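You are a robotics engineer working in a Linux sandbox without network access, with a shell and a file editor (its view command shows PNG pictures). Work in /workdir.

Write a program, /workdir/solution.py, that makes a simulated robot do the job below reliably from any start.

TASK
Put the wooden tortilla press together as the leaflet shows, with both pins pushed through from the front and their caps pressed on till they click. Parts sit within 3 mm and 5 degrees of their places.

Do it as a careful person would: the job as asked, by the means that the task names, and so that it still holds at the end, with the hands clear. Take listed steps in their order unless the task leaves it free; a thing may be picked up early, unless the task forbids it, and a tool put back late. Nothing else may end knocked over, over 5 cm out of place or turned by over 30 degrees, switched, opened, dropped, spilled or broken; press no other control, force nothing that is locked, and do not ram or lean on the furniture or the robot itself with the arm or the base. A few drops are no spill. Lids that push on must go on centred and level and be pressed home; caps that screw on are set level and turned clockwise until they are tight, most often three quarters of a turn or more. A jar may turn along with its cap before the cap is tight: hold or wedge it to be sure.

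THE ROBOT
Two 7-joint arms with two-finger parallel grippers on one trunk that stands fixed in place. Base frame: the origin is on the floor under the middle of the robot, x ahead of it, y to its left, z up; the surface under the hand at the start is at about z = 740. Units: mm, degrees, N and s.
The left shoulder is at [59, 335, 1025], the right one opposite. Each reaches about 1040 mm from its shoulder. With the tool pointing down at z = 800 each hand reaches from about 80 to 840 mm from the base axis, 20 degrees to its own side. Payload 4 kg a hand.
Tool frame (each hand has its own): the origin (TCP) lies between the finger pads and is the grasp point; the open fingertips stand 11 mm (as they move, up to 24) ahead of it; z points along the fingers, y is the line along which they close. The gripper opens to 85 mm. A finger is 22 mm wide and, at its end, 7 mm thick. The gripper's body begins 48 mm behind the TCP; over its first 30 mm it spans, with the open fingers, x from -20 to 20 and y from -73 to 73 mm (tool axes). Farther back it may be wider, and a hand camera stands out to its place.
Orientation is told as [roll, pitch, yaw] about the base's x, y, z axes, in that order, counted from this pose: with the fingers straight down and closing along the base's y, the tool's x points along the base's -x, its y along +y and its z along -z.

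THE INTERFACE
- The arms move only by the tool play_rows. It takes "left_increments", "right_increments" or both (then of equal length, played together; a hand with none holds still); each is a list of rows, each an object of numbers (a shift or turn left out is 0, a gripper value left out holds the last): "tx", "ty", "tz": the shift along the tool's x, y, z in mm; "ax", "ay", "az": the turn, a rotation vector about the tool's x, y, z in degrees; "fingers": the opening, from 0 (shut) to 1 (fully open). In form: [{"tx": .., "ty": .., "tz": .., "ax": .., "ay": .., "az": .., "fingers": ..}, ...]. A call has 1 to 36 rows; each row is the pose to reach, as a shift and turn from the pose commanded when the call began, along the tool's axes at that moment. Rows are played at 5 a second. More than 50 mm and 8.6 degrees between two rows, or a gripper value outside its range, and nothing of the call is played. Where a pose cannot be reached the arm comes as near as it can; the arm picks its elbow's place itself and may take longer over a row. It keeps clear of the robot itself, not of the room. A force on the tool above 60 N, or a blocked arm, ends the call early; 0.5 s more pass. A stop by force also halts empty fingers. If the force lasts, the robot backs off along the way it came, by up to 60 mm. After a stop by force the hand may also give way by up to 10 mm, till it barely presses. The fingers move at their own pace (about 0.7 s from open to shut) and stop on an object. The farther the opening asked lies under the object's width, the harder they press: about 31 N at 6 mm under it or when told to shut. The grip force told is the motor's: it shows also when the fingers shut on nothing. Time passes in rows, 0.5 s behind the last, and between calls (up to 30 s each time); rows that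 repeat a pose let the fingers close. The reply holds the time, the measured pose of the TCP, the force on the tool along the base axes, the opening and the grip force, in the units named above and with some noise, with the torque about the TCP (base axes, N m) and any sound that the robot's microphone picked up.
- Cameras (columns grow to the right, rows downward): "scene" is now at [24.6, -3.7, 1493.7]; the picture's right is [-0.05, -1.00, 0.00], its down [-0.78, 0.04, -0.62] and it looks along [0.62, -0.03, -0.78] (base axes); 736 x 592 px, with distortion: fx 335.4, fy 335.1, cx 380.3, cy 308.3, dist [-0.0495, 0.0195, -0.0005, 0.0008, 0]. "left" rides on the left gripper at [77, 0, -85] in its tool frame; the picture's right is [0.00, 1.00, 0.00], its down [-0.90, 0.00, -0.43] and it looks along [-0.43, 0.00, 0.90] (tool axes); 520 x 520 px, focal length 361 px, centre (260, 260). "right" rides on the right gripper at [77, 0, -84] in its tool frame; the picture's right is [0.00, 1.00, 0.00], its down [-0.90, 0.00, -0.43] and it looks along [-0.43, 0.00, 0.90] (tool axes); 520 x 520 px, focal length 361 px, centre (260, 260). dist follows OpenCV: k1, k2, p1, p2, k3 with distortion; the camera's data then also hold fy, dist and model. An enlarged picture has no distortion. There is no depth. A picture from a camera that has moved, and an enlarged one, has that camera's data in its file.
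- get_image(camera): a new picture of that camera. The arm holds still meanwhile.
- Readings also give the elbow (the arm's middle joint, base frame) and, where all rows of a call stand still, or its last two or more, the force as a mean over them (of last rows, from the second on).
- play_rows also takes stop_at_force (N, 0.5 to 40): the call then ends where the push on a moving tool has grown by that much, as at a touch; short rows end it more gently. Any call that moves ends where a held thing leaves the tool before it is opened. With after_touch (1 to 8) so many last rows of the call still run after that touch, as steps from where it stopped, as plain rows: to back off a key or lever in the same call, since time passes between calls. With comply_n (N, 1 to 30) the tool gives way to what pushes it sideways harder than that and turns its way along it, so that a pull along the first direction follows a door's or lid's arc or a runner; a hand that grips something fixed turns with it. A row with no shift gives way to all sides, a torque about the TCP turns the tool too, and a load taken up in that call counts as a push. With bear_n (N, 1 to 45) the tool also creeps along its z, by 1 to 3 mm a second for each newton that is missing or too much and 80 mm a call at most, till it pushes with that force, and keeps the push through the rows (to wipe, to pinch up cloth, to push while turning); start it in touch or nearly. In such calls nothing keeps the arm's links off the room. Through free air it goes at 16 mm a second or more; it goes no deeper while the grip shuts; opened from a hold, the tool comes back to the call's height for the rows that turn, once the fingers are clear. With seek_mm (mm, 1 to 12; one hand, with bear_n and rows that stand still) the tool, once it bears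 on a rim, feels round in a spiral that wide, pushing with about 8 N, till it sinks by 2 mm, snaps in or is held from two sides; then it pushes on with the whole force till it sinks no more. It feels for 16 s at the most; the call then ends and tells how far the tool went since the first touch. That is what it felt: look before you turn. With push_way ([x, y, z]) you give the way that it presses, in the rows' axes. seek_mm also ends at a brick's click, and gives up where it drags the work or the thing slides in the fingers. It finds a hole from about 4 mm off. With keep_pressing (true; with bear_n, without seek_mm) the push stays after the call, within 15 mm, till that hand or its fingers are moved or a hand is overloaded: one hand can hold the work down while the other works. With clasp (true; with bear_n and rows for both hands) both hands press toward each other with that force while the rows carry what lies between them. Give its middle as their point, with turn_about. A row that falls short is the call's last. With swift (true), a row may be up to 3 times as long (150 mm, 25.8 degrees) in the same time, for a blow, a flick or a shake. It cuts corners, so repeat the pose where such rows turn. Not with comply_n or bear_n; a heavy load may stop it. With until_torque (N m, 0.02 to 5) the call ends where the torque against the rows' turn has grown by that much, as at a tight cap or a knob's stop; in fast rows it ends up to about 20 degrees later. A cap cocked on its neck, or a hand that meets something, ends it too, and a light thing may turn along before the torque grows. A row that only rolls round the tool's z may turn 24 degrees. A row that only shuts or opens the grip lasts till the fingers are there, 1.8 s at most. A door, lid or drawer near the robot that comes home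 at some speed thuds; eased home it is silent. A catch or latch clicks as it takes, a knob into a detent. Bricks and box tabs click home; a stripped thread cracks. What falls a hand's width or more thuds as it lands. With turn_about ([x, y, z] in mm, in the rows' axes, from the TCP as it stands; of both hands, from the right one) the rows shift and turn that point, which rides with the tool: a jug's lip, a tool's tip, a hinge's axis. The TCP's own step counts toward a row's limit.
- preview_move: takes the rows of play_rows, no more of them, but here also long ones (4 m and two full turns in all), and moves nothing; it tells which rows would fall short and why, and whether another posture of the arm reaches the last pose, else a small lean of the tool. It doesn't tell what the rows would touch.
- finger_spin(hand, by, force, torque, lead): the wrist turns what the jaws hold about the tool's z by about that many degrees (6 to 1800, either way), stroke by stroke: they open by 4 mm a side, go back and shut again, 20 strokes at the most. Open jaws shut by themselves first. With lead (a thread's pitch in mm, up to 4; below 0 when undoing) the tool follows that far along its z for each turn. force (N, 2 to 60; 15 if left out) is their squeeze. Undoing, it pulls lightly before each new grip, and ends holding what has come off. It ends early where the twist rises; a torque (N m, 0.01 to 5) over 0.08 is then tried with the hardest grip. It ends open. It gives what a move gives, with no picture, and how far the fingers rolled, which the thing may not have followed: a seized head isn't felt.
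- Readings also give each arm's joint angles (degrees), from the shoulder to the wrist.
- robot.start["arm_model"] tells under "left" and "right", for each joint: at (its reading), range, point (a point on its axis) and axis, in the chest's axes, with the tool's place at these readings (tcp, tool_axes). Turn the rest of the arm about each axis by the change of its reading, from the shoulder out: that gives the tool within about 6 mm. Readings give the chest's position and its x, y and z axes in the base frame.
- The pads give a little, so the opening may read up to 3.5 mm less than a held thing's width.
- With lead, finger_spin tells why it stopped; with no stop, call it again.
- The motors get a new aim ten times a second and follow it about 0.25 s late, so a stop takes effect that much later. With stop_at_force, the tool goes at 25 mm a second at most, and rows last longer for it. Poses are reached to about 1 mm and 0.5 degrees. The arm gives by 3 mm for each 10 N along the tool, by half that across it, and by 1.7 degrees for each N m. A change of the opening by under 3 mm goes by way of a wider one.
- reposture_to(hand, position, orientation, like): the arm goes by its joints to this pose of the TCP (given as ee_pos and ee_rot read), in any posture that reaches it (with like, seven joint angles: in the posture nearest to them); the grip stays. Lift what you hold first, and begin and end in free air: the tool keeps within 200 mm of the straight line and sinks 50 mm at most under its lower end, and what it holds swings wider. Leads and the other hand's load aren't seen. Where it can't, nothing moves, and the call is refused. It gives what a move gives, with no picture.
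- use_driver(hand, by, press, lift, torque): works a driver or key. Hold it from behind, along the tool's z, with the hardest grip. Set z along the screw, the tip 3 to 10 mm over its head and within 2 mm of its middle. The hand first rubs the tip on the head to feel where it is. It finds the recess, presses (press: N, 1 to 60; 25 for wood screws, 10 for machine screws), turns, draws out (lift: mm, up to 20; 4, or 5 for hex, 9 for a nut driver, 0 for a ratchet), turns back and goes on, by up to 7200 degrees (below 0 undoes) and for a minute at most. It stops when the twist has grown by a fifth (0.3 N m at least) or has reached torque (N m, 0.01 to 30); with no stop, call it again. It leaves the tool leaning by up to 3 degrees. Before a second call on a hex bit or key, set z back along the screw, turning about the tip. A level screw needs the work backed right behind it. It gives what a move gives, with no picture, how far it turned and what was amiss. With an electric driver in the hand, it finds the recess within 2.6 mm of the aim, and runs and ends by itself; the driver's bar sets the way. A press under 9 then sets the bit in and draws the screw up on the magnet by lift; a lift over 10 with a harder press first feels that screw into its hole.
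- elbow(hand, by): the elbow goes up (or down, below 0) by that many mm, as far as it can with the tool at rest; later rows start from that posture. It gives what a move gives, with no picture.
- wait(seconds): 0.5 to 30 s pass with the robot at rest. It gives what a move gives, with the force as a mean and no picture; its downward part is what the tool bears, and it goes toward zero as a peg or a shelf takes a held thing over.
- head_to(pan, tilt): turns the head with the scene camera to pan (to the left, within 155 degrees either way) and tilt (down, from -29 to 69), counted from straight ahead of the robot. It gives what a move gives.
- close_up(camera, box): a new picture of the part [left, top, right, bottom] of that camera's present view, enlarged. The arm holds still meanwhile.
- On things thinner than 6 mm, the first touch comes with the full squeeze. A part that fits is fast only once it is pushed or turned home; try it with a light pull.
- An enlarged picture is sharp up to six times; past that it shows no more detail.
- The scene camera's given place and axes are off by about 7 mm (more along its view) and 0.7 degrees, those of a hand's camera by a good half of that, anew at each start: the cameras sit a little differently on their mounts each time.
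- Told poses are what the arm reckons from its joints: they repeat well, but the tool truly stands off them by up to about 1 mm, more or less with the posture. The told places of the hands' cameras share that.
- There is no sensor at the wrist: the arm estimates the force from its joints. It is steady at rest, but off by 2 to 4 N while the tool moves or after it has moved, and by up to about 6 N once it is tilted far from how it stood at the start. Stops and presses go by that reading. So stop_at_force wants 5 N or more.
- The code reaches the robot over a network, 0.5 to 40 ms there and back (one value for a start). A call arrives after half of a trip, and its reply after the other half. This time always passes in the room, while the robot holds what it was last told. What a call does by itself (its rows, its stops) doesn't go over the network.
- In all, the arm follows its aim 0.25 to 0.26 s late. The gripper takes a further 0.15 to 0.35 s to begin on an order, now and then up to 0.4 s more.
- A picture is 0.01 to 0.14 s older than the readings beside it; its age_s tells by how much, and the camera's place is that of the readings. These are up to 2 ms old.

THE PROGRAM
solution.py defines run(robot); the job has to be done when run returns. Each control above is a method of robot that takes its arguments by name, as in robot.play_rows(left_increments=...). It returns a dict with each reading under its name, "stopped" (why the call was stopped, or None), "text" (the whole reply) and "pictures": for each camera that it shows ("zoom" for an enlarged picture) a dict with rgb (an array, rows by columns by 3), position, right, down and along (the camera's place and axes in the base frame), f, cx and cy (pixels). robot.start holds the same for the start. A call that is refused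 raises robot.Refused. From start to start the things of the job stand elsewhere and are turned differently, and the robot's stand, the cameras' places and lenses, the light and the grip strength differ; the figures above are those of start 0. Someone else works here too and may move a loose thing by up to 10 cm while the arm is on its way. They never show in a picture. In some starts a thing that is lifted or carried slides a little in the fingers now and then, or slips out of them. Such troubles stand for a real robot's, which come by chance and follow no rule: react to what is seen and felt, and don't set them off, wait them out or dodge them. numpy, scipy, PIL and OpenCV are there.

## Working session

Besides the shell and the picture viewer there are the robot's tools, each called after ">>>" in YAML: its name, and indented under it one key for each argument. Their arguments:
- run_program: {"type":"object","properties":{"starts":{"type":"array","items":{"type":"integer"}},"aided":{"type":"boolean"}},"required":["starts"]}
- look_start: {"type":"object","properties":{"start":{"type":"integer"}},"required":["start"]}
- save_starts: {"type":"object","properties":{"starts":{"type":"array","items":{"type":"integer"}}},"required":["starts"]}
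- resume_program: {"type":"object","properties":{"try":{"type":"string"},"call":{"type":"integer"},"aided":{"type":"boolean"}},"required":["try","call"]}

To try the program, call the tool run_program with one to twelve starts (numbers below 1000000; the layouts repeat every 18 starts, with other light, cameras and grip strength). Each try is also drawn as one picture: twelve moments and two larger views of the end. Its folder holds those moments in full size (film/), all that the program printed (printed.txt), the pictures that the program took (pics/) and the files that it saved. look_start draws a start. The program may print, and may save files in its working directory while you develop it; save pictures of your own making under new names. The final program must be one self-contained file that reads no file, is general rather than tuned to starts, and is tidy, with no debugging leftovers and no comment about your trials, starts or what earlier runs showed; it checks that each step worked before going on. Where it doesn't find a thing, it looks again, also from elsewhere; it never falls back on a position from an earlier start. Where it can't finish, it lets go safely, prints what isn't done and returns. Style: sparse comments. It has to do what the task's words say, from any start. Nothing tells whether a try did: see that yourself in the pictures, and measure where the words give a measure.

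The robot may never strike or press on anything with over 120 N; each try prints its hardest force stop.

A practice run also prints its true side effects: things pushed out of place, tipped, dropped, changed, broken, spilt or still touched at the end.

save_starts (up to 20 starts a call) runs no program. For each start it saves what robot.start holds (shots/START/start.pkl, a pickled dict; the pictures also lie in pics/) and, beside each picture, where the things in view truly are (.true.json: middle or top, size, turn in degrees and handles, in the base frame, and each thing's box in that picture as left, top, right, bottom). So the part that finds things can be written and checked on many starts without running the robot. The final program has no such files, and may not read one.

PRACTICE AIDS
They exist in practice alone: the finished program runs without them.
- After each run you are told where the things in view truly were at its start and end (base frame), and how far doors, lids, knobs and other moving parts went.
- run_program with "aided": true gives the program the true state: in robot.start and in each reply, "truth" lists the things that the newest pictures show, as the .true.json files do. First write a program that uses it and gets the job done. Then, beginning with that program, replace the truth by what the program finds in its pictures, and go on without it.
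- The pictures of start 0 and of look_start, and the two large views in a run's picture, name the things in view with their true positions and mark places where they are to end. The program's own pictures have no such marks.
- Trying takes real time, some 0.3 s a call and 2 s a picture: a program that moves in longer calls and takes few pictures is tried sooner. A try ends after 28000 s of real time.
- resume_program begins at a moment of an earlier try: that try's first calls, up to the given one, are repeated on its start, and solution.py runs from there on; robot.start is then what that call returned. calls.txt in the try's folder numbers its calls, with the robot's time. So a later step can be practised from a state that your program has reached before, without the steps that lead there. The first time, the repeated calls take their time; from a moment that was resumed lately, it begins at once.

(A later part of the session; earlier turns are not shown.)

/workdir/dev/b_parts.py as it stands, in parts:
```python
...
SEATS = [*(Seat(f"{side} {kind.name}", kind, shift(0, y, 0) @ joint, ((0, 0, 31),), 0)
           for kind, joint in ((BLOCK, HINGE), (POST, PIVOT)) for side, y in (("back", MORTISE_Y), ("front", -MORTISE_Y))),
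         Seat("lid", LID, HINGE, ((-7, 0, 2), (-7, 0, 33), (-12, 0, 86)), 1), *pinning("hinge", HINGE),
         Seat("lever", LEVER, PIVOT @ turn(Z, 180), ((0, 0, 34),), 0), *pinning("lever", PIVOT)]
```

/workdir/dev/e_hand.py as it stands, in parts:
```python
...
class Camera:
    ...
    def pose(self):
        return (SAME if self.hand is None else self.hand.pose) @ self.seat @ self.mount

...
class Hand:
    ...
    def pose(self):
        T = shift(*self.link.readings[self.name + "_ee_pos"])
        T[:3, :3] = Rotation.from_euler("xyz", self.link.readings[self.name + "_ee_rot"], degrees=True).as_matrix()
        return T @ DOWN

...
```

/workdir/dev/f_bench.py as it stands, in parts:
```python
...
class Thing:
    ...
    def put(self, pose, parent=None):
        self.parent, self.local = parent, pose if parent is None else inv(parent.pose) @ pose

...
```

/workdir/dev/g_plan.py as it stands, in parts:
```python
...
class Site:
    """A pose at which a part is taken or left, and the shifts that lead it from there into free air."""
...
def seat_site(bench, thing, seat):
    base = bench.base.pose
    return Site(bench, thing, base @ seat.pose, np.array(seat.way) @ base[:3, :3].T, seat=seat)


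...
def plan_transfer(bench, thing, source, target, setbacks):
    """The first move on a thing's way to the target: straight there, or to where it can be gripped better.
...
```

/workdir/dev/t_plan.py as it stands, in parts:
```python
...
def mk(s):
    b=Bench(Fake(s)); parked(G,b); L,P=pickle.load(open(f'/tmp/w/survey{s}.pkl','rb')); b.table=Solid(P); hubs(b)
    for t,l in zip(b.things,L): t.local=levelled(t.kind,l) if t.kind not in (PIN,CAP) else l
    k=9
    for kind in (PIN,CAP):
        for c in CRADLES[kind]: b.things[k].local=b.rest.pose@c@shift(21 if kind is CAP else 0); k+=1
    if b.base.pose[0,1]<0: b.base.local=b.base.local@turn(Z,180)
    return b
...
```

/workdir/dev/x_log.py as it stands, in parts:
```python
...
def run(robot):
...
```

```bash
cd /workdir/dev; cat h_job.py
```

```text
# ---------------------------------------------------------------- the job

PRESS_ERRORS = ARM_ERROR, SCENE_ERROR


def moved(kind, pose, before):
    """Whether a thing is so far from where it was that plans made round it are void."""
    pose = nearest_alike(kind, pose, before)
    return np.linalg.norm(carry(pose, kind.shape.corners) - carry(before, kind.shape.corners), axis=1).max() > 9


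class Fitting:
    """The moves that bring a held part from over its seat into it; offsets are in the base's axes."""

    def __init__(self, job, hand, seat, goal):
        self.job, self.hand, self.seat, self.goal = job, hand, seat, goal
        self.hover = np.array(seat.way[seat.hover], float)

    def aim(self, offset):
        return self.job.base.pose @ shift(*offset) @ self.goal @ inv(self.hand.load.local)

    def offset(self):
        return misfit(self.seat, inv(self.job.base.pose) @ self.hand.load.pose)[0]

    def go(self, *offsets, pace=2.5, touch=None):
        hand = self.hand
        inside = np.linalg.norm(offsets[-1]) < np.linalg.norm(self.hover) - 5
        hand.escape = [self.aim(offset) for offset in self.seat.way[0 if inside else self.seat.hover:]]
        hand.escape.append(aloft(hand, hand.escape[-1], hand.width, hand.burden()))
        stopped = hand.move(*map(self.aim, offsets), pace=pace, touch=touch)
        LOG.note('   go', np.array(offsets[-1], float), 'at', self.offset(), 'F', hand.force @ self.job.base.pose[:3, :3], stopped)  #DEV
        return stopped

    def approach(self):
        if self.go(*self.seat.way[self.seat.hover:][::-1], pace=5, touch=12):
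            raise Trouble(f"something is in the way of the {self.seat.name}")

    def line_up(self):
        """Hovers before the seat till a look shows the part well in line."""
        for _ in range(3):
            self.job.gauge(self.hand)
            error = np.linalg.norm(self.offset() - self.hover)
            self.go(self.hover)
            if error < 3:
                break

    def sink(self):
        """Lowers a block or post into its mortise."""
        self.approach()
        for dx, dy in ((0, 0), (0, 0), (2, 0), (-2, 0), (0, 2), (0, -2)):
            self.line_up()
            self.go((dx, dy, 25), (dx, dy, -2), touch=11)
            if 1.5 < self.offset()[2] < 18:
                self.go((0, 0, -2), pace=2, touch=14)
            if self.offset()[2] < 9:
                return
            self.go(self.hover, pace=6)
        raise Trouble(f"the {self.seat.name} would not go into its mortise")

    def lay(self):
        """Lowers the lid or the lever between its cheeks and brings its bore in line with theirs."""
        self.approach()
        for dy in (0, 0, 1, -1):
            self.line_up()
            x, _, top = self.hover
            sweep = [(x, dy + side, top - drop) for side, drop in ((0, 0), (0, 8.5), (1.4, 9), (-1.4, 9.5), (0, 10))]
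            self.go(*sweep, (x, 0, 2.5), touch=12)
            self.job.gauge(self.hand)
            if abs(self.offset()[2] - 2.5) < 3:
                self.go((0, 0, 2), (0, 0, -1), pace=2, touch=9)
                return
            self.hand.move(shift(0, 0, self.hover[2]) @ self.hand.pose, pace=6)
        raise Trouble(f"the {self.seat.name} would not go between its cheeks")

    def pin(self):
        """Pushes a pin through the bores, looking after each stage: a blocked pin only slides the press."""
        self.approach()
        self.line_up()
        for stage in (-84, -64, -22, 0.7):
            for dx, dz in ((0, 0), (0, 2), (0, -2), (2, 0), (-2, 0), (0, 4), (0, -4)):
                start = self.offset()[1]
                self.go((dx, start, dz), (dx, stage, dz), touch=14)
                self.job.gauge(self.hand)
                if self.offset()[1] > stage - 2.5:
                    break
                self.go(self.offset() - 9 * Y)
            else:
                raise Trouble(f"the {self.seat.name} would not go through")

    def cap(self, backing):
        """Presses a cap on till it clicks, while the other hand backs the pin's head."""
        job, other, link = self.job, self.job.bench.other(self.hand), self.hand.link
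        behind, *way = (job.base.pose @ T for T in backing)
        other.escape = way
        if other.move(*way[1::-1], pace=5, touch=12):
            raise Trouble("something is in the way behind the pin")
        other.move(behind, pace=2, touch=10)
        self.approach()
        for dx, dz in ((0, 0), (0, 0), (0, 2), (0, -2), (2, 0), (-2, 0)):
            self.line_up()
            clicks, pushed = link.clicks, 0
            self.go((dx, 16, dz), (dx, 0, dz), touch=16)
            while link.clicks == clicks and pushed < 14:
                pushed += 3.5
                self.hand.move(shift(*(-3.5 * job.base.pose[:3, 1])) @ self.hand.pose, pace=1.5)
                LOG.note('   push', pushed, 'at', self.offset(), 'F', self.hand.force @ job.base.pose[:3, :3])  #DEV
            self.hand.move(shift(*(pushed * job.base.pose[:3, 1])) @ self.hand.pose, pace=3)
            if link.clicks > clicks:
                return
            self.go(self.hover)
        raise Trouble(f"the {self.seat.name} did not click")


class Job:
    def __init__(self, robot):
        self.bench = Bench(robot)
        self.base, self.hands = self.bench.base, self.bench.hands
        self.filled, self.setbacks = {}, Counter()
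        self.ready, self.begun, self.tried = False, None, None

    # ------------------------------------------------------------ getting about

    def travel(self, hand, posture, tool=None):
        if np.abs(posture - hand.joints).max() > 2:
            *stops, _ = route(self.bench, hand, posture)
            for stop in stops:
                hand.swing(stop)
            hand.swing(posture, tool)

    def enter(self, hand, leg):
        self.travel(hand, leg.postures[-1], leg.poses[-1])

    def park(self, *hands):
        for hand in hands:
            if np.linalg.norm(hand.pose[:3, 3] - hand.arm.tool_at(PARK)[:3, 3]) > 40:
                self.travel(hand, np.r_[PARK[:6], np.clip(hand.joints[6], -140, 140)])

    def leave(self, hand):
        """Takes the hand's way out into free air."""
        poses, hand.escape = hand.escape, []
        if poses:
            hand.move(*poses, pace=22)

    def let_go(self, hand, parent=None):
        width = hand.grip.width + 8
        if hand.load:
            hand.load.put(hand.load.pose, parent)
        hand.open_to(width)
        back = hand.pose @ shift(0, 0, -70)
        hand.escape = [back, aloft(hand, back, width)]
        hand.move(hand.pose @ shift(0, 0, -22), pace=7)
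        self.leave(hand)

    def peer(self, point, distance):
        """Brings the handier camera over a point; gives its hand, or None if neither gets there."""
        options = [(*vantage, hand) for hand in self.hands for vantage in vantages(self.bench, hand, point, distance)]
        if not options:
            return None
        _, posture, tool, hand = min(options, key=lambda option: option[0])
        self.park(self.bench.other(hand))
        self.travel(hand, posture, tool)
        return hand

    # ------------------------------------------------------------ getting ready

    def calibrate(self, hand):
        """Measures the mount of a hand's camera from unlike views of the base."""
        bench, views, tools = self.bench, [], []
        self.park(bench.other(hand))
        for distance in (320, 200, 320, 200):
            def price(vantage):
                cost, posture, tool = vantage
                novelty = min((apart(tool, T)[1] for T in tools), default=0)
                return cost + np.abs(posture - hand.joints).max() / 120 - min(novelty, 90) / 35

            options = vantages(bench, hand, self.base.pose[:3, 3], distance)
            if not options:
                raise Trouble(f"the {hand.name} camera can't be brought over the base")
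            _, posture, tool = min(options, key=price)
            self.travel(hand, posture, tool)
            views.append(bench.look(hand.camera))
            tools.append(tool)
            if len(views) == 1 and not bench.seek(self.base, views, self.base.middle, 140):
                raise Trouble(f"the {hand.name} camera did not see the base")
        fit = bench.measure(views, {self.base: (12, 12, 0.5, 0.1, 0.1, 3)}, {self.base: levelled(BASE, self.base.pose)},
                            14, [ARM_ERROR] * 4, hand.camera)
        LOG.note('calibrated', hand.name, fit.x[-6:], fit.doubt[-6:], fit.x[6:-6].reshape(-1, 6).std(0))  #DEV
        if (fit.hits < 0.5 * fit.count).any():
            LOG.fit(bench, fit, 'rejected')  #DEV
            raise Trouble(f"the {hand.name} camera's views of the base disagree")
        bench.adopt(fit)
        hand.camera.mount = fit.mount

    def calibrate_scene(self):
        bench, true = self.bench, self.base.pose
        view = bench.look(bench.scene, cube(true[:3, 3], 130))
        if not bench.seek(self.base, [view], self.base.middle, 60):
            raise Trouble("the scene camera did not see the base")
        seen = self.base.pose
        self.base.put(true)
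        if apart(seen, true)[0] > 45:
            raise Trouble("the base was moved while the cameras were measured")
        bench.scene.mount = inv(view.told) @ true @ inv(seen) @ view.told @ bench.scene.mount
        fit = bench.measure([view], {self.base: np.zeros(6)}, reach=3, camera=bench.scene)
        bench.scene.mount = fit.mount
        LOG.note('calibrated scene', step_between(SAME, fit.mount), fit.doubt[-6:], fit.quality)  #DEV

    def prepare(self):
        bench = self.bench
        bench.calibrated = False
        self.park(*self.hands)
        bench.survey([self.base, bench.leaflet])
        if self.base.local is None:
            raise Trouble("the base was not found")
        for hand in self.hands:
            self.calibrate(hand)
        self.park(*self.hands)
        self.calibrate_scene()
        bench.calibrated = True
        bench.survey([thing for thing in bench.things if thing is not self.base and not thing.kind.round])
        bench.stock_rest()
        self.choose_front()
        self.ready = True

    def choose_front(self):
        """The base is alike at both ends: its front is the side towards the robot, or else the handier side."""
        true = self.base.pose
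        facing = true[:2, 1] @ unit(true[:2, 3])
        if abs(facing) < 0.3:
            facing = -true[1, 1]
        self.base.put(true @ turn(Z, 180 * (facing < 0)))

    # ------------------------------------------------------------ finding and taking parts

    def find(self, thing):
        """Looks for a lost thing: round where it was, all over the table, and then from the hands."""
        bench = self.bench
        self.park(*self.hands)
        spots = [self.base.pose[:3, 3] + (110, 0, 0), *box((400, 700), (-350, 0, 350), (TABLE,))]
        if thing.last_seen is not None:
            spots.insert(0, np.r_[carry(thing.last_seen, thing.kind.shape.middle)[:2], TABLE + 20])
            reach = 110 + thing.kind.shape.radius
            if bench.seek(thing, [bench.look(bench.scene, cube(spots[0], reach))], spots[0], reach):
                return
        if bench.seek(thing, bench.tiles(), (600, 30, TABLE), 650):
            return
        for spot in spots:
            hand = self.peer(spot, 330)
            if hand and bench.seek(thing, [bench.look(hand.camera)], spot, 260):
                return
        thing.lose()
        raise Trouble(f"a {thing.kind.name} was not found")

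    def examine(self, thing, hand):
        view = self.bench.look(hand.camera, cube(thing.middle, thing.kind.shape.radius + 16))
        if not self.bench.confirm(thing, [view]):
            thing.lose()

    def source(self, thing):
        """The site where a loose thing is taken."""
        pose, seat = inv(self.base.pose) @ thing.pose, self.bench.seat_under(thing.kind, thing.pose)
        if seat:
            way = (np.array(seat.way) - misfit(seat, pose)[0] * (np.abs(seat.way[0]) > 20)) @ self.base.pose[:3, :3].T
        else:
            tops = [other.corners[:, 2].max() for other in self.bench.known(thing, self.bench.leaflet)
                    if clearance(thing.kind.shape, thing.pose, other.kind.shape, other.pose, 50) < 50]
            way = [Z * max(35, max(tops, default=0) + 8 - thing.corners[:, 2].min())]
        return Site(self.bench, thing, thing.pose, way, taken=True)

    def come_over(self, plan):
        """Brings the hand over the thing and looks; gives the stance there, or None if the plan no longer holds."""
        bench, (_, thing, hand, grip, stance, *_) = self.bench, plan
        self.tried = hand, grip.lead
        self.park(bench.other(hand))
        hand.open_to(grip.width + 16)
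        self.enter(hand, stance.empty)
        planned = {other: other.pose for other in bench.known()}
        bench.review(bench.look(bench.scene))
        if thing.parent is self.base:
            self.sight(hand)
        elif thing.local is not None and apart(thing.pose, planned[thing])[0] < 60:
            self.examine(thing, hand)
        if any(other.local is None or moved(other.kind, other.pose, pose) for other, pose in planned.items()):
            LOG.note('things changed')  #DEV
            return None
        change = nearest_alike(thing.kind, thing.pose, planned[thing]) @ inv(planned[thing])
        empty, laden = (leg._replace(poses=[change @ T for T in leg.poses]) for leg in (stance.empty, stance.laden))
        return stance._replace(tool=change @ stance.tool, empty=empty, laden=laden)

    def reach_down(self, hand, stance):
        hand.escape = stance.empty.poses
        hand.move(hand.escape[0], pace=20)
        if hand.move(stance.tool, pace=5, touch=12):
            raise Trouble("the fingers met something on their way down")

    def cradled(self, thing):
        rest = self.bench.rest
        return thing.kind is CAP and rest.local is not None and any(
            np.linalg.norm(thing.pose[:3, 3] - (rest.pose @ cradle)[:3, 3]) < 12 for cradle in CRADLES[CAP])

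    def uncradle(self, cap):
        """A cradle lets the fingers reach only the top half of a cap, so the cap is slid out of it first."""
        site = Site(self.bench, cap, cap.pose, [5 * Z], taken=True, level=True)
        plan = best_plan(cap, itertools.product(self.hands, SHALLOW_GRIPS), site, [(site, None)], self.setbacks)
        if plan is None:
            raise Trouble("no hand reaches the cap")
        hand, stance = plan.hand, self.come_over(plan)
        if stance:
            self.reach_down(hand, stance)
            hand.seize(cap, plan.grip)
            hand.escape, tool, ahead = stance.laden.poses, hand.pose, 25 * cap.pose[:3, 0] * (1, 1, 0)
            hand.move(shift(0, 0, 1.5) @ tool, shift(*ahead + 1.5 * Z) @ tool, shift(*ahead) @ tool, pace=4)
            self.let_go(hand)

    def put_down(self, hand, stance):
        self.enter(hand, stance.laden)
        hand.escape = stance.laden.poses
        hand.move(shift(0, 0, 25) @ stance.tool, pace=15)
        hand.move(shift(0, 0, -1) @ stance.tool, pace=3, touch=8)
        hand.load.tumbled = False
        self.let_go(hand)

    def draw_nearer(self):
        """Drags the press by a part that is pinned to it; tells whether that could be tried."""
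        bench, start, offset = self.bench, self.base.pose, handier_shift(self.bench)
        part, pin = ("lever", "lever pin") if "lever" in self.filled else ("lid", "hinge pin")
        if pin not in self.filled or offset is None:
            return False
        handle, sites = self.filled[part], []
        for pose in (shift(*offset) @ start, start):
            self.base.put(pose)
            sites.append(Site(bench, handle, handle.pose, [Z], taken=True, level=True))
        holds = itertools.product(self.hands, handle.kind.grips)
        plan = best_plan(handle, holds, sites[1], [(sites[0], None)], self.setbacks)
        LOG.note('DRAW', offset, plan and (plan.hand.name, plan.cost))  #DEV
        if plan and (stance := self.come_over(plan)):
            hand = plan.hand
            self.reach_down(hand, stance)
            hand.shut_on(handle, plan.grip)
            before = hand.pose
            try:
                hand.move(shift(*offset) @ before, pace=5, touch=30)
            finally:
                self.base.put(shift(*(hand.pose - before)[:2, 3]) @ self.base.pose)
                self.let_go(hand)
            self.sight(hand)
        return plan is not None

    # ------------------------------------------------------------ fitting parts

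    def sight(self, hand):
        """Views of the press from a hand and from the head, by which the base's pose is brought up to date."""
        bench, base = self.bench, self.base
        views = [bench.look(hand.camera), bench.look(bench.scene, carry(base.pose, box((-150, 150), (-90, 90), (-30, 70))))]
        fit = bench.measure(views, {base: NUDGED}, jitters=PRESS_ERRORS)
        if fit.share[0] > 0.5:
            base.put(fit.poses[base])
            LOG.sight(bench, fit)  #DEV
        elif not bench.seek(base, [bench.look(bench.scene)], base.middle, 140, views):
            LOG.fit(bench, fit, 'rejected')  #DEV
            raise Trouble("the base is not where it was")
        return views

    def gauge(self, hand):
        """Measures where the base stands and how the load lies in the fingers."""
        thing, views = hand.load, self.sight(hand)

        def measure(spread, guess):
            return self.bench.measure(views, {self.base: NUDGED, thing: spread}, {thing: guess}, 5, PRESS_ERRORS)

        def clearness(fit):
            return fit.hits[0, 1] / max(fit.count[0, 1], 12)

        fit = firm = measure(HELD, hand.hold)
        strained = np.abs(firm.x[6:12] / HELD).max() > 2.6
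        if strained or clearness(firm) < 0.7:
            rival = measure(SLID, firm.poses[thing])
            fit = rival if strained or rival.share[1] > firm.share[1] + 0.1 else firm
            LOG.note('   slid?', firm.x[6:12], clearness(firm), firm.share[1], rival.x[6:12], clearness(rival), rival.share[1], fit is rival)  #DEV
        if clearness(fit) < 0.55:
            down = unit(hand.pose[2, :3] * (-1, 0, -1))
            rival = max((measure(SLID, shift(*(slide * down)) @ about((0, 0, 12), turn(Y, swing)) @ hand.hold)
                         for slide in (0, 6, 12, 18) for swing in (0, 7, -7, 16, -16, 28, -28)), key=lambda fit: fit.share[1])
            fit = rival if clearness(rival) > 0.72 and rival.share[1] > fit.share[1] + 0.15 else fit
            LOG.note('   slid far?', step_between(hand.hold, rival.poses[thing]), clearness(rival), rival.share[1], fit is rival)  #DEV
        if clearness(fit) < 0.45:
            LOG.fit(self.bench, fit, 'rejected')  #DEV
            raise Trouble(f"the {thing.kind.name} could not be made out in the fingers")
        self.bench.adopt(fit)
        if fit is not firm:
            hand.hold = thing.local

    def install(self, hand, seat, stance):
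        """Carries the load to its seat, fits it, lets go and checks how it sits."""
        thing, other = hand.load, self.bench.other(hand)
        for _ in range(3):
            planned = self.base.pose
            self.enter(hand, stance.laden)
            self.gauge(hand)
            if not moved(BASE, self.base.pose, planned):
                break
            stance = seat_site(self.bench, thing, seat).stance(hand, hand.grip)
            if stance is None:
                raise Trouble(f"the {seat.name} can no longer be reached with this grip")
        else:
            raise Trouble("the base keeps moving")
        fitting = Fitting(self, hand, seat, inv(planned) @ stance.tool @ inv(hand.grip.pose))
        if seat.kind is CAP:
            other.open_to(0)
            self.enter(other, stance.backing.empty)
            fitting.cap([inv(planned) @ T for T in (stance.backing.tool, *stance.backing.empty.poses)])
            self.filled[seat.name] = thing
        else:
            {LID: fitting.lay, LEVER: fitting.lay, PIN: fitting.pin}.get(seat.kind, fitting.sink)()
        thing.tumbled = True
        try:
            self.let_go(hand, self.base if seat.kind is CAP else None)
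        finally:
            self.leave(other)
        if seat.kind is not CAP and not self.verify(hand, thing, seat):
            raise Trouble(f"the {seat.name} does not sit right")

    def verify(self, hand, thing, seat):
        """Measures a part in its seat, and counts the seat as filled if it sits right."""
        guess = inv(self.base.pose) @ thing.pose
        thing.put(thing.pose, self.base)
        try:
            views = self.sight(hand)
            guesses = [guess, nearest_alike(seat.kind, seat.pose, guess)]
            guesses += [guess @ shift(-out) for out in (5, 10, 15) if seat.kind is PIN]
            fit = max((self.bench.measure(views, {self.base: NUDGED, thing: IN_SEAT}, {thing: guess}, 5, PRESS_ERRORS)
                       for guess in guesses), key=lambda fit: fit.share[1])
            self.bench.adopt(fit)
            LOG.note('VERIFY', seat.name, *misfit(seat, thing.local), fit.share[1], fit.count[:, 1].sum())  #DEV
            if sits(seat, thing.local) and (fit.share[1] > 0.45 or fit.count[:, 1].sum() < 15):
                self.filled[seat.name] = thing
        finally:
            if seat.name not in self.filled:
                thing.put(thing.pose)
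        return seat.name in self.filled

    def advance(self, seat):
        """Takes one step towards filling the seat."""
        bench = self.bench
        parts = [thing for thing in bench.things if thing.kind is seat.kind and thing.parent is None]
        for thing in parts:
            if thing.local is None:
                self.find(thing)
        parts = [thing for thing in parts if thing is self.begun] or parts
        if all(map(self.cradled, parts)):
            self.begun = min(parts, key=lambda cap: abs(cap.middle[1]))
            return self.uncradle(self.begun)
        plans = [plan_transfer(bench, thing, self.source(thing), seat_site(bench, thing, seat), self.setbacks)
                 for thing in parts if not self.cradled(thing)]
        plan = min(filter(None, plans), key=lambda plan: plan.cost, default=None)
        if (plan is None or last_move(plan).target.cost > 7) and self.draw_nearer():
            return
        if plan is None:
            self.begun = None
            for thing in parts:
                if hand := self.peer(thing.middle, 260):
                    self.examine(thing, hand)
            raise Trouble(f"there is no way to bring the {seat.name} to its seat")
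        LOG.note('PLAN', seat.name, plan.hand.name, plan.cost, 'tilts', tilt(plan.source.tool), tilt(plan.target.tool), 'grip', plan.grip.pose[:3, 3], plan.grip.pose[:3, 0], 'via' * bool(plan.onward))  #DEV
        self.carry_out(plan, seat)

    def carry_out(self, plan, seat):
        thing, hand = plan.thing, plan.hand
        self.begun, stance = thing, self.come_over(plan)
        if stance is None:
            return
        if seat.kind is not CAP and self.bench.seat_under(seat.kind, thing.pose) is seat:
            if self.setbacks[seat.name] < 3 and self.verify(hand, thing, seat):
                return
        self.reach_down(hand, stance)
        hand.seize(thing, plan.grip)
        hand.escape = stance.laden.poses
        self.leave(hand)
        if plan.onward:
            self.put_down(hand, plan.target)
        else:
            self.install(hand, seat, plan.target)

    # ------------------------------------------------------------ setbacks

    def unload(self, hand):
        """Puts what the hand holds down on a free part of the table."""
        thing = hand.load
        grip = Grip(inv(thing.local), hand.grip.width)
        self.park(self.bench.other(hand))
        for pose in spare_poses(self.bench, thing):
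            if stance := Site(self.bench, thing, pose).stance(hand, grip):
                self.put_down(hand, stance)
                thing.tumbled = True
                return
        raise Trouble(f"there is no room to put the {thing.kind.name} down")

    def lower_load(self, hand):
        """Sets the load down on whatever is under it."""
        hand.load.tumbled = True
        hand.move(shift(0, 0, TABLE - 2 - hand.load.corners[:, 2].min()) @ hand.pose, pace=4, touch=8)
        self.let_go(hand)

    def clear(self, last_resort):
        """Gets the hands clear and empty."""
        for hand in sorted(self.hands, key=lambda hand: hand.load is None):
            self.leave(hand)
            if hand.load and last_resort:
                self.lower_load(hand)
            if lowest(hand.pose, hand.width, hand.burden()) < CRUISE - 15:
                hand.move(aloft(hand, hand.pose, hand.width, hand.burden()), pace=20)
        for hand in self.hands:
            if hand.load:
                self.unload(hand)
        self.park(*self.hands[::-1 if last_resort else 1])

    def recover(self):
        for attempt in range(5):
            try:
                self.clear(last_resort=attempt > 2)
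                if self.ready:
                    self.bench.review(self.bench.look(self.bench.scene))
                return
            except Trouble as trouble:
                print(f"Setback while clearing: {trouble}.")
                LOG.note('TROUBLE in recovery', trouble)  #DEV

    def run(self):
        steps = Counter()
        while seat := next((seat for seat in SEATS if seat.name not in self.filled), None):
            steps[seat.name] += 1
            if steps[seat.name] > 16 or self.setbacks[seat.name] > 8:
                break
            try:
                if not self.ready:
                    self.prepare()
                self.advance(seat)
            except Trouble as trouble:
                print(f"Setback with the {seat.name}: {trouble}.")
                LOG.note('TROUBLE', trouble)  #DEV
                self.setbacks.update([self.tried, seat.name])
                self.recover()
        self.recover()
        missing = [seat.name for seat in SEATS if seat.name not in self.filled]
        print("Not done: " + ", ".join(missing) + "." if missing else "The press is assembled.")


def run(robot):
    Job(robot).run()
```

```bash
cd /workdir/dev; cat x_log.py t_plan.py t_fall.py st.py gset.py fake.py sl.sh pv.py
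```

```text
import os, pickle, time
np.set_printoptions(precision=2, suppress=True, linewidth=220)
class Log:
    def __init__(s): s.f = None; s.n = 0; s.truth = None; s.t0 = time.time(); s.link = None; s.pics = True; s.calls = 0; s.verbose = False
    def note(s, *a):
        if s.f is None: s.f = open('log.txt', 'w')
        t = s.link.readings['time'] if s.link else 0
        print(f'[{s.calls} t{t:.0f}]', *[np.round(x, 2) if isinstance(x, float) else x for x in a], file=s.f, flush=True)
    def view(s, bench, view): s.n += 1; view.n = s.n; view.truth = s.truth
    def true_poses(s, kind, truth):
        out = []
        for t in truth or ():
            n = t['name'].split()[-1]
            if n == kind.name.split()[-1]: out.append(t)
        return out
    def fit(s, bench, fit, tag=''):
        parts = []
        for i, (thing, local) in enumerate(fit.poses.items()):
            P = local if thing.parent is None else thing.parent.pose @ local
            m = carry(P, thing.kind.shape.middle); txt = f'{thing.kind.name} at {m.round(1)} yaw {heading(P[:3,0]):.1f} dx {fit.x[6*i:6*i+6].round(1)} sd {fit.doubt[6*i:6*i+6].round(1)} sh {fit.share[i]:.2f}/{fit.count[:,i].sum():.0f}'
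            tr = s.true_poses(thing.kind, getattr(fit.views[0], 'truth', None))
            if tr:
                t = min(tr, key=lambda t: np.linalg.norm(t['centre'] - m)); txt += f" ERR {(m - t['centre']).round(1)} tyaw {t['yaw']} tilt {t['tilt']}"
            parts.append(txt)
        s.note('fit', tag, [f'{v.camera.name}{getattr(v,"n","")}' for v in fit.views], f'q {fit.quality:.2f}', (fit.hits.sum(1) / np.maximum(fit.count.sum(1), 1)).round(2), '\n      '.join(parts))
        if s.pics:
            os.makedirs('fits', exist_ok=True)
            for v, (pose, bodies) in zip(fit.views, fit.layout(fit.x)):
                im = np.ascontiguousarray(v.rgb[..., ::-1]).copy(); v.pose = pose; any_ = False
                for j, (sh, T) in enumerate(bodies):
                    p, w = outline(v, sh, T, fit.others + bodies[:j] + bodies[j + 1:])
                    for a, b in v.project(carry(T, p)): any_ = True; cv2.circle(im, (int(a * 16), int(b * 16)), 14, (0, 0, 255) if tag else (0, 255, 0), -1, cv2.LINE_AA, 4)
                if any_: cv2.imwrite(f'fits/{getattr(v,"n",0):03d}_{v.camera.name}_{list(fit.poses)[0].kind.name.split()[-1]}{tag[:1]}.jpg', im)
    def sight(s, bench, fit):
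        seated = [t for t in bench.known(bench.base) if t.parent is bench.base]
        s.note('   sight', fit.x[[0, 1, 5]].round(1), 'shares', ' '.join(f'{t.kind.name.split()[-1]}:{a:.2f}/{n:.0f}' for t, a, n in zip([bench.base] + seated, fit.share, fit.count.sum(0))))
LOG = Log()
_call = Link.call
def _logged(self, control, **a):
    LOG.link = self
    try: r = _call(self, control, **a)
    except Trouble as t: LOG.note('REFUSED', t); raise
    LOG.calls += 1
    if r.get('truth') is not None: LOG.truth = r['truth']
    extra = [l for l in r['text'].split('\n') if l.startswith('heard') or 'out of reach' in l]
    if r.get('stopped') or extra: LOG.note('   !', control, r.get('stopped'), extra)
    return r
Link.call = _logged
import zlib, base64, traceback
cv2.setNumThreads(1)
RESUME = None
def hubs(b):
    for h in b.hands: h.hub = np.array([b.table.points[:, 0].min() + 200, 0.6 * h.arm.shoulder[1], TABLE])
def _dump(job):
    b = job.bench; T = b.things
    st = dict(LOG.start); st['pictures'] = {k: {**p, 'rgb': np.zeros_like(p['rgb'])} for k, p in st['pictures'].items()}
    d = dict(start=st, things=[(t.local, t.parent is b.base, t.tumbled, t.last_seen) for t in T], table=b.table.points, calls=LOG.calls, n=LOG.n,
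             cams=[(c.mount, c.white) for c in (b.scene, b.hands[0].camera, b.hands[1].camera)], filled={k: T.index(t) for k, t in job.filled.items()},
             begun=job.begun and T.index(job.begun), readings={k: v for k, v in b.link.readings.items() if k != 'pictures'})
    os.makedirs('state', exist_ok=True); open(f'state/{LOG.calls}.z', 'wb').write(zlib.compress(pickle.dumps(d)))
_advance = Job.advance
def _adv(self, seat):
    LOG.note('=== ADVANCE', seat.name, 'real', round(time.time() - LOG.t0), 'cpu', round(time.process_time())); _dump(self); return _advance(self, seat)
Job.advance = _adv
def run(robot):
    LOG.start = robot.start
    try:
        if RESUME:
            d = pickle.loads(zlib.decompress(base64.b64decode(RESUME))); LOG.start = d['start']; LOG.calls = d['calls']; LOG.n = d['n']
            class R:
                start = d['start']
                def __getattr__(s, k): return getattr(robot, k)
            job = Job(R()); b = job.bench; b.link.readings = d['readings']; b.table = Solid(d['table']); b.calibrated = True; hubs(b)
            for t, (l, p, tu, ls) in zip(b.things, d['things']): t.local, t.parent, t.tumbled, t.last_seen = l, b.base if p else None, tu, ls
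            for c, (m, w) in zip((b.scene, b.hands[0].camera, b.hands[1].camera), d['cams']): c.mount, c.white = m, w
            job.filled = {k: b.things[i] for k, i in d['filled'].items()}; job.begun = d['begun'] and b.things[d['begun']]
            job.ready = True
        else: job = Job(robot)
        job.run()
    except Exception:
        LOG.note(traceback.format_exc()); print(traceback.format_exc()[-900:])
    LOG.note('END real', round(time.time() - LOG.t0), 'cpu', round(time.process_time()))
import os; os.environ['OMP_NUM_THREADS']=os.environ['OPENBLAS_NUM_THREADS']='1'
from fake import *
os.chdir('/tmp/w')
G=load('a_geo','b_parts','c_vis','c_search','d_kin','e_hand','f_bench','g_plan','h_job','x_log'); globals().update(G)
def mk(s):
    b=Bench(Fake(s)); parked(G,b); L,P=pickle.load(open(f'/tmp/w/survey{s}.pkl','rb')); b.table=Solid(P); hubs(b)
    for t,l in zip(b.things,L): t.local=levelled(t.kind,l) if t.kind not in (PIN,CAP) else l
    k=9
    for kind in (PIN,CAP):
        for c in CRADLES[kind]: b.things[k].local=b.rest.pose@c@shift(21 if kind is CAP else 0); k+=1
    if b.base.pose[0,1]<0: b.base.local=b.base.local@turn(Z,180)
    return b
if __name__=='__main__':
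  for s in map(int,sys.argv[1:]):
    b=mk(s); out=[]; t0=time.time()
    for seat in SEATS:
        t1=time.time(); txt=''
        for rep in range(3):
            plans=[plan_transfer(b,t,Site(b,t,t.pose,taken=True),seat_site(b,t,seat),Counter()) for t in b.things if t.kind is seat.kind and t.parent is None]
            p=min([p for p in plans if p],key=lambda p:p.cost,default=None)
            if p is None: txt+='NONE'; t=[t for t in b.things if t.kind is seat.kind and t.parent is None][0]; break
            t=p.thing; txt+=f'{p.hand.name[0]}{p.cost:.1f}/{tilt(p.source.tool):.0f}>{tilt(p.target.tool):.0f}'+(f'b{tilt(p.target.backing.tool):.0f}' if p.target.backing else '')
            if not p.onward: break
            t.put(p.target.tool@inv(p.grip.pose)); txt+='+'
        t.put(b.base.pose@seat.pose,b.base); out.append(f'{txt} ({time.time()-t1:.0f})')
    print(s,f'yaw {heading(b.base.pose[:3,0]):.0f}',' | '.join(out),flush=True)
from t_plan import *
LOG.note=lambda *a:None
def chain(job,b,t,seat):
    txt=''
    for rep in range(4):
        p=plan_transfer(b,t,job.source(t),seat_site(b,t,seat),Counter())
        if p is None: return txt+'NONE'
        txt+=f'{p.hand.name[0]}{p.cost:.1f}/{tilt(p.source.tool):.0f}>{tilt(p.target.tool):.0f} '
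        if not p.onward: return txt
        t.put(p.target.tool@inv(p.grip.pose))
    return txt+'LOOP'
def sample(seed):
    rng=np.random.default_rng(seed); s=rng.integers(18); b=mk(s); k=rng.choice([0,1,2,3,0,1,2,3,4,5,6,7,8,9])
    job=Job.__new__(Job); job.bench,job.base,job.hands=b,b.base,b.hands; b.calibrated=True
    for seat in SEATS[:k+1]:
        free=[t for t in b.things if t.kind is seat.kind and t.parent is None]; t=free[rng.integers(len(free))]
        if seat is not SEATS[k]: t.put(b.base.pose@seat.pose,b.base)
    kind=t.kind; a=t.middle; e=(b.base.pose@seat.pose)[:3,3]
    for i in range(500):
        f=0 if rng.random()<.6 else rng.random(); p=a+(e-a)*f+rng.normal(0,40,3)
        lying=kind.lyings[rng.integers(len(kind.lyings))]@kind.alike[rng.integers(len(kind.alike))]
        pose=levelled(kind,shift(*p)@turn(Z,rng.uniform(0,360))@lying@shift(*-kind.shape.middle)); on='table'
        for o in b.known(t):
            if o.kind in (BASE,REST,LID) and o.kind.shape.solids[0].gap(carry(inv(o.pose),[[p[0],p[1],o.middle[2]-(14 if o.kind is LID else 0)]]))[0]<0:
                z=carry(o.pose,o.kind.shape.solids[0].points)[:,2].max(); pose=shift(0,0,z-carry(pose,kind.shape.corners)[:,2].min())@pose; on=o.kind.name
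        gaps=[(clearance(kind.shape,shift(0,0,16*(on!='table'))@pose,o.kind.shape,o.pose,40) if o.kind.name==on else clearance(kind.shape,pose,o.kind.shape,o.pose,40),o.kind.name) for o in b.known(t)]
        if min(gaps)[0]>0 and b.table.gap(p[None]*(1,1,0)+TABLE*Z)[0]<-10: break
    t.put(pose); t.tumbled=True
    return job,b,t,seat,f'{seed} L{s} {seat.name} on {on} at {t.middle.round()} up {pose[2,:3].round(0)+0} gap {min(gaps)[0]:.0f} {min(gaps)[1]}:'
if __name__=='__main__':
  for seed in eval(sys.argv[1]):
    job,b,t,seat,txt=sample(seed); t0=time.time(); print(txt,chain(job,b,t,seat),f'({time.time()-t0:.0f}s)',flush=True)
import os; os.environ['OMP_NUM_THREADS']=os.environ['OPENBLAS_NUM_THREADS']='1'
from fake import *
import zlib
os.makedirs('/tmp/w',exist_ok=True); os.chdir('/tmp/w')
G=load('a_geo','b_parts','c_vis','c_search','d_kin','e_hand','f_bench','g_plan','h_job','x_log'); globals().update(G)
def state(run,calls):
    f,=glob.glob(f'/workdir/runs/{run}/state/{calls}.z'); d=pickle.loads(zlib.decompress(open(f,'rb').read()))
    class R: start=d['start']; Refused=Refused
    job=Job(R()); b=job.bench; b.link.readings=d['readings']; b.table=Solid(d['table']); b.calibrated=True; hubs(b)
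    for t,(l,p,tu,ls) in zip(b.things,d['things']): t.local,t.parent,t.tumbled,t.last_seen=l,b.base if p else None,tu,ls
    for c,(m,w) in zip((b.scene,b.hands[0].camera,b.hands[1].camera),d['cams']): c.mount,c.white=m,w
    job.filled={k:b.things[i] for k,i in d['filled'].items()}; job.begun=d['begun'] and b.things[d['begun']]
    for h in b.hands: h.aim=h.pose
    return job,b
def picture(run,name):
    f,=glob.glob(f'/workdir/runs/{run}/pics/{name}*.png'); j=json.load(open(f[:-3]+'json')); j['rgb']=np.array(Image.open(f).convert('RGB')); return j
def overlay(v,bodies,u,w,r,size=640,gain=1.0):
    im=cv2.resize(np.clip(v.rgb[w-r:w+r,u-r:u+r]*gain,0,255).astype(np.uint8),(size,size),interpolation=cv2.INTER_CUBIC); k=size/2/r
    for j,(sh,T) in enumerate(bodies):
        p,_=outline(v,sh,T,bodies[:j]+bodies[j+1:])
        for a,b in v.project(carry(T,p)): cv2.circle(im,(int(((a-u+r+.5)*k-.5)*16),int(((b-w+r+.5)*k-.5)*16)),20,(0,255,0),-1,cv2.LINE_AA,4)
    return im
from st import *
import re
def cases(prefix):
    for d in sorted(glob.glob(f'/workdir/runs/{prefix}_start*')):
        run=d.split('/')[-1]; L=open(d+'/log.txt').read().split('\n'); pics=[f[:3] for f in sorted(os.listdir(d+'/pics')) if f.endswith('png') and f[:3]!='000']
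        cur=None
        for i,l in enumerate(L):
            if 'ADVANCE' in l:
                if cur and cur['g']: yield cur
                c=int(l[1:].split()[0]); cur=None
            if 'PLAN' in l:
                m=re.search(r'PLAN (.*) (left|right) .* grip \[(.*?)\] \[(.*?)\]',l)
                cur=dict(run=run,c=c,seat=m[1],hand=m[2],p=np.fromstring(m[3],sep=' '),x=np.fromstring(m[4],sep=' '),g=[])
            m=re.match(r'\s+(.*?) at \[(.*?)\] .* ERR \[(.*?)\] tyaw (\S+) tilt (\S+)',l)
            if m and cur is not None and 'base at' in L[i-1]:
                ns=[pics[int(n)-1] for n in re.findall(r"'[a-z]+(\d+)'",L[i-1])]
                cur['g'].append(dict(pics=ns,true=np.fromstring(m[2],sep=' ')-np.fromstring(m[3],sep=' '),tilt=float(m[5]),verify='VERIFY' in L[i+1]))
        if cur and cur['g']: yield cur
def setup(case):
    job,b=state(case['run'],case['c']); seat=next(s for s in SEATS if s.name==case['seat']); h=b.hands[case['hand']=='right']
    g=min(seat.kind.grips,key=lambda g:np.linalg.norm(g.pose[:3,3]-case['p'])+10*np.linalg.norm(g.pose[:3,0]-case['x']))
    free=[t for t in b.things if t.kind is seat.kind and t.parent is None]
    t=job.begun if job.begun in free else free[0]
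    for o in free: o.local=None
    h.load,h.grip=t,g; t.parent,t.local=h,inv(g.pose); h.link.readings=dict(h.link.readings)
    return job,b,h,t,seat
def views_of(case,G_,b,h):
    vs=[View(picture(case['run'],n),c) for n,c in zip(G_['pics'],(h.camera,b.scene))]
    tool=vs[0].told@inv(h.camera.seat); P=h.arm.postures(tool); q=P[h.arm.strain(P).argmin()] if len(P) else h.joints
    setq(G,h,q,tool); h.link.readings[h.name+'_width']=h.grip.width+8*G_['verify']; setq(G,b.other(h),PARK)
    for v in vs: v.screens=[x for hh in b.hands for x in hh.bodies()[:1 if hh is v.camera.hand else None]]
    return vs
from lib import *
class Refused(Exception): pass
class Fake:
    Refused=Refused
    def __init__(s,n):
        s.start=pickle.load(open(f'/workdir/shots/{n}/start.pkl','rb')); s.L=survey_log(n); s.k=0
    def get_image(s,camera): return dict(pictures={camera:s.L[0]['pic']},text='',truth=s.L[0]['truth'])
    def close_up(s,camera,box):
        s.k+=1; return dict(pictures={'zoom':s.L[1+(s.k-1)%3]['pic']},text='',truth=s.L[0]['truth'])
def parked(G,bench):
    r=dict(bench.link.readings); bench.link.readings=r
    for h in bench.hands: setq(G,h,np.array([-72,4.5,3.6,95.5,0,80,135.]))
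def setq(G,h,q,T=None):
    r=h.link.readings; T=h.arm.tool_at(q) if T is None else T
    r[h.name+'_joint angles']=list(q); r[h.name+'_ee_pos']=list(T[:3,3]); r[h.name+'_ee_rot']=list(G['Rotation'].from_matrix((T@G['DOWN'])[:3,:3]).as_euler('xyz',degrees=True))
#!/bin/bash
# compact view of a log
sed -E 's/np.float32//g; s/  +/ /g; s/ sd \[[^]]*\]//; s/base at \[[^]]*\] yaw [-0-9.]+ /base /; s/ tyaw 68.0 tilt 0//; s/ at \[[ 0-9.-]*\] yaw/ yaw/; s/\(left hand\)|\(right hand\)//; s/the force on the tool changed.*/force/; s/-0\. /0 /g; s/ 0\. / 0 /g' "$@"
import sys,glob,os,cv2,numpy as np
# usage: run:view[:u,v,r[,gain]][f]  (view number as in the log; suffix f = the fit overlay)
z=[]
for a in sys.argv[1:]:
    run,n,*c=a.split(':'); d=glob.glob(f'/workdir/runs/{run.replace("s","_start")}')[0]
    if n.endswith('f') or n.endswith('r'):
        fs=sorted(glob.glob(f'{d}/fits/{int(n[:-1]):03d}*')); f=fs[-1] if n[-1]=='r' else fs[0]
    else: f=d+'/pics/'+[f for f in sorted(os.listdir(d+'/pics')) if f.endswith('png') and f[:3]!='000'][int(n)-1]
    im=cv2.imread(f)
    if c:
        u,v,r,*g=map(float,c[0].split(',')); u,v,r=int(u),int(v),int(r); im=cv2.resize(im[max(0,v-r):v+r,max(0,u-r):u+r],(480,480),interpolation=cv2.INTER_CUBIC)
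        if g: im=np.clip(255*(im/255)**(1/g[0]),0,255).astype(np.uint8)
    else: im=cv2.resize(im,None,fx=480/im.shape[0],fy=480/im.shape[0],interpolation=cv2.INTER_AREA)
    z.append(im)
rows=[np.hstack(z[i:i+3]) for i in range(0,len(z),3)]; W=max(r.shape[1] for r in rows)
cv2.imwrite('/tmp/a.png',np.vstack([np.pad(r,((0,0),(0,W-r.shape[1]),(0,0))) for r in rows]))
```

```bash
cd /workdir/dev; export PYTHONPATH=$PYTHONPATH:.; (timeout 550 python3 t_plan.py 0 1 2 3 4 5 6 7 8 > /tmp/p0.txt 2>&1 &) ; timeout 550 python3 t_plan.py 9 10 11 12 13 14 15 16 17 > /tmp/p1.txt 2>&1; sleep 5; cat /tmp/p0.txt /tmp/p1.txt
```

```text
0 yaw -112 l0.4/0>0 (1) | l0.4/0>0 (0) | l0.4/15>15 (0) | l0.3/15>15 (0) | r1.5/10>10 (1) | l4.6/15>15 (23) | r3.7/0>15b15 (13) | l5.3/17>15 (1) | r2.4/15>21 (16) | r1.6/0>30b15 (12)
1 yaw -113 l0.7/0>0 (1) | l0.7/0>0 (0) | l0.9/15>15 (0) | l0.6/15>15 (0) | r0.6/10>10 (1) | r3.4/15>21 (18) | r3.3/0>15b15 (13) | l0.9/15>15 (1) | r1.9/15>21 (17) | r1.6/0>30b15 (14)
2 yaw -94 l0.3/0>0 (0) | l0.3/0>0 (0) | l0.3/15>15 (0) | l0.3/15>15 (0) | r3.8/0>0 (1) | r3.9/15>21 (30) | r3.8/0>15b15 (24) | l0.8/15>15 (1) | r1.6/15>21 (18) | r1.8/0>15b15 (24)
3 yaw -81 l0.5/0>0 (1) | l0.6/0>0 (0) | l0.7/15>15 (0) | l1.0/15>15 (0) | r0.4/10>10 (0) | r4.1/15>15 (18) | r2.6/0>15b15 (32) | l0.9/15>15 (0) | r3.0/15>15 (16) | r2.8/0>30b15 (28)
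4 yaw -159 l2.9/30>30 (1) | l1.7/15>15 (1) | l1.0/15>15 (0) | l0.7/0>0 (0) | r0.6/10>10 (0) | r4.8/15>21 (17) | r2.6/0>15b15 (13) | l3.7/15>15 (1) | r2.1/15>21 (13) | r1.6/0>15b15 (14)
5 yaw -177 r0.9/15>15 (1) | l2.1/15>15 (0) | l1.0/15>15 (0) | l0.9/15>15 (0) | r2.7/10>10 (2) | r4.3/0>15 (13) | r2.6/0>15b30 (11) | r3.5/15>15 (1) | r2.2/15>21 (12) | r1.5/0>15b15 (9)
6 yaw -151 l1.2/15>15 (0) | l0.7/0>0 (0) | l0.5/0>0 (0) | l0.5/15>15 (0) | r1.8/10>10 (0) | l4.0/15>15 (17) | r3.3/0>15b15 (10) | l2.8/0>0 (1) | r2.5/15>21 (9) | r1.7/0>15b15 (7)
7 yaw -90 l0.6/0>0 (0) | l0.6/0>0 (0) | r0.5/15>15 (0) | r0.8/15>15 (0) | r0.2/10>10 (0) | r3.4/0>0 (7) | r2.5/0>15b15 (10) | l1.4/15>15 (0) | r3.0/15>15 (6) | r3.1/0>30b15 (9)
9 yaw -103 l5.4/15>15+r1.8/30>30 (33) | l5.2/30>30+r1.3/15>15 (15) | r2.5/30>30 (0) | r3.5/45>45 (0) | r4.2/10>10+r0.6/10>10 (9) | r2.3/15>15 (9) | r4.8/15>21b30 (12) | l7.2/15>15+r2.9/15>15 (11) | r1.3/15>15 (10) | r2.9/0>30b30 (10)
10 yaw -180 l0.6/0>0 (1) | l2.5/30>30 (1) | l0.3/0>0 (0) | l0.2/0>0 (0) | r0.8/10>10 (1) | l3.7/15>15 (29) | r2.3/0>0b15 (19) | l1.5/15>15 (1) | r4.1/15>21 (25) | r2.2/0>15b15 (13)
11 yaw -74 l0.8/15>15 (1) | l0.8/15>15 (0) | l1.8/30>30 (0) | l1.7/30>30 (0) | r2.5/12>10 (0) | r1.8/15>15 (14) | r4.1/15>21b30 (22) | l1.7/15>15 (0) | r1.5/15>21 (15) | r3.9/15>15b45 (12)
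12 yaw -168 r2.2/15>15 (1) | l2.6/30>30 (1) | r1.1/15>15 (0) | l1.2/15>15 (0) | r0.4/10>10 (0) | r3.9/15>21 (16) | r2.5/0>15b30 (17) | l4.5/15>15 (1) | r1.8/15>15 (14) | r1.7/0>0b30 (13)
13 yaw -77 l0.6/0>0 (1) | l1.2/0>0 (1) | l1.0/30>30 (0) | l0.8/30>30 (0) | r5.8/0>0+r2.5/30>30 (19) | r3.2/15>21 (16) | r7.5/0>0+l3.8/0>0b30 (124) | l1.2/15>15 (0) | r1.4/15>15 (4) | r3.4/15>21b30 (3)
14 yaw -175 l1.5/15>15 (0) | l1.1/15>15 (0) | l0.5/0>0 (0) | l0.4/0>0 (0) | r0.7/10>10 (0) | l3.0/15>15 (11) | r2.4/0>15b15 (7) | l2.7/0>0 (1) | r3.0/15>21 (11) | r1.5/0>15b15 (5)
```

```bash
cd /workdir/dev; export PYTHONPATH=$PYTHONPATH:.; cat > /tmp/prof.py <<'E'
from t_plan import *
import cProfile,pstats
b=mk(2)
for seat in SEATS[:5]:
    t=[t for t in b.things if t.kind is seat.kind and t.parent is None][0]; t.put(b.base.pose@seat.pose,b.base)
seat=SEATS[5]; t=[t for t in b.things if t.kind is seat.kind and t.parent is None][0]
cProfile.run("p=plan_transfer(b,t,Site(b,t,t.pose,taken=True),seat_site(b,t,seat),Counter())",'/tmp/prof')
pstats.Stats('/tmp/prof').sort_stats('cumtime').print_stats(22)
E
python3 /tmp/prof.py | cut -c1-150; uptime; ps aux --sort=-%cpu | head -5 | cut -c1-150
```

```text
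Wed Dec 23 18:51:03 2026    /tmp/prof

         7227318 function calls (7226832 primitive calls) in 9.684 seconds

   Ordered by: cumulative time
   List reduced from 219 to 22 due to restriction <22>

   ncalls  tottime  percall  cumtime  percall filename:lineno(function)
        1    0.000    0.000    9.685    9.685 {built-in method builtins.exec}
        1    0.000    0.000    9.685    9.685 <string>:1(<module>)
        1    0.000    0.000    9.685    9.685 <string>:1404(plan_transfer)
        1    0.003    0.003    9.685    9.685 <string>:1364(best_plan)
      272    0.011    0.000    9.363    0.034 <string>:1290(stance)
     1618    0.028    0.000    9.329    0.006 <string>:1300(try_out)
     1997    0.151    0.000    4.432    0.002 <string>:1217(crowding)
   129465    1.022    0.000    4.275    0.000 <string>:148(clearance)
      452    0.013    0.000    3.461    0.008 <string>:1251(stances)
      722    0.017    0.000    2.728    0.004 <string>:653(follow)
     3558    0.326    0.000    2.690    0.001 <string>:641(settle)
    12164    0.868    0.000    1.488    0.000 <string>:626(forward)
     2719    0.101    0.000    1.116    0.000 <string>:61(tween)
   248926    1.014    0.000    1.014    0.000 {method 'reduce' of 'numpy.ufunc' objects}
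   164557    0.646    0.000    0.941    0.000 <string>:39(inv)
   195331    0.775    0.000    0.807    0.000 <string>:46(carry)
    11254    0.032    0.000    0.702    0.000 <string>:144(gap)
     6496    0.166    0.000    0.664    0.000 <string>:50(step_between)
    58751    0.259    0.000    0.587    0.000 <string>:103(gap)


 18:51:03 up  6:24,  0 users,  load average: 1.63, 2.83, 2.45
USER       PID %CPU %MEM    VSZ   RSS TTY      STAT START   TIME COMMAND
root      2614  0.4  0.0      0     0 ?        I    15:01   0:55 [kdamond.0]
root         1  0.3  0.3  65972 13740 ?        S<Ll 12:26   1:10 /process_api --firecracker-init --addr 0.0.0.0:2024 --max-ws-buffer-size 32768 --bloc
root        15  0.0  0.0      0     0 ?        I    12:26   0:03 [rcu_preempt]
```

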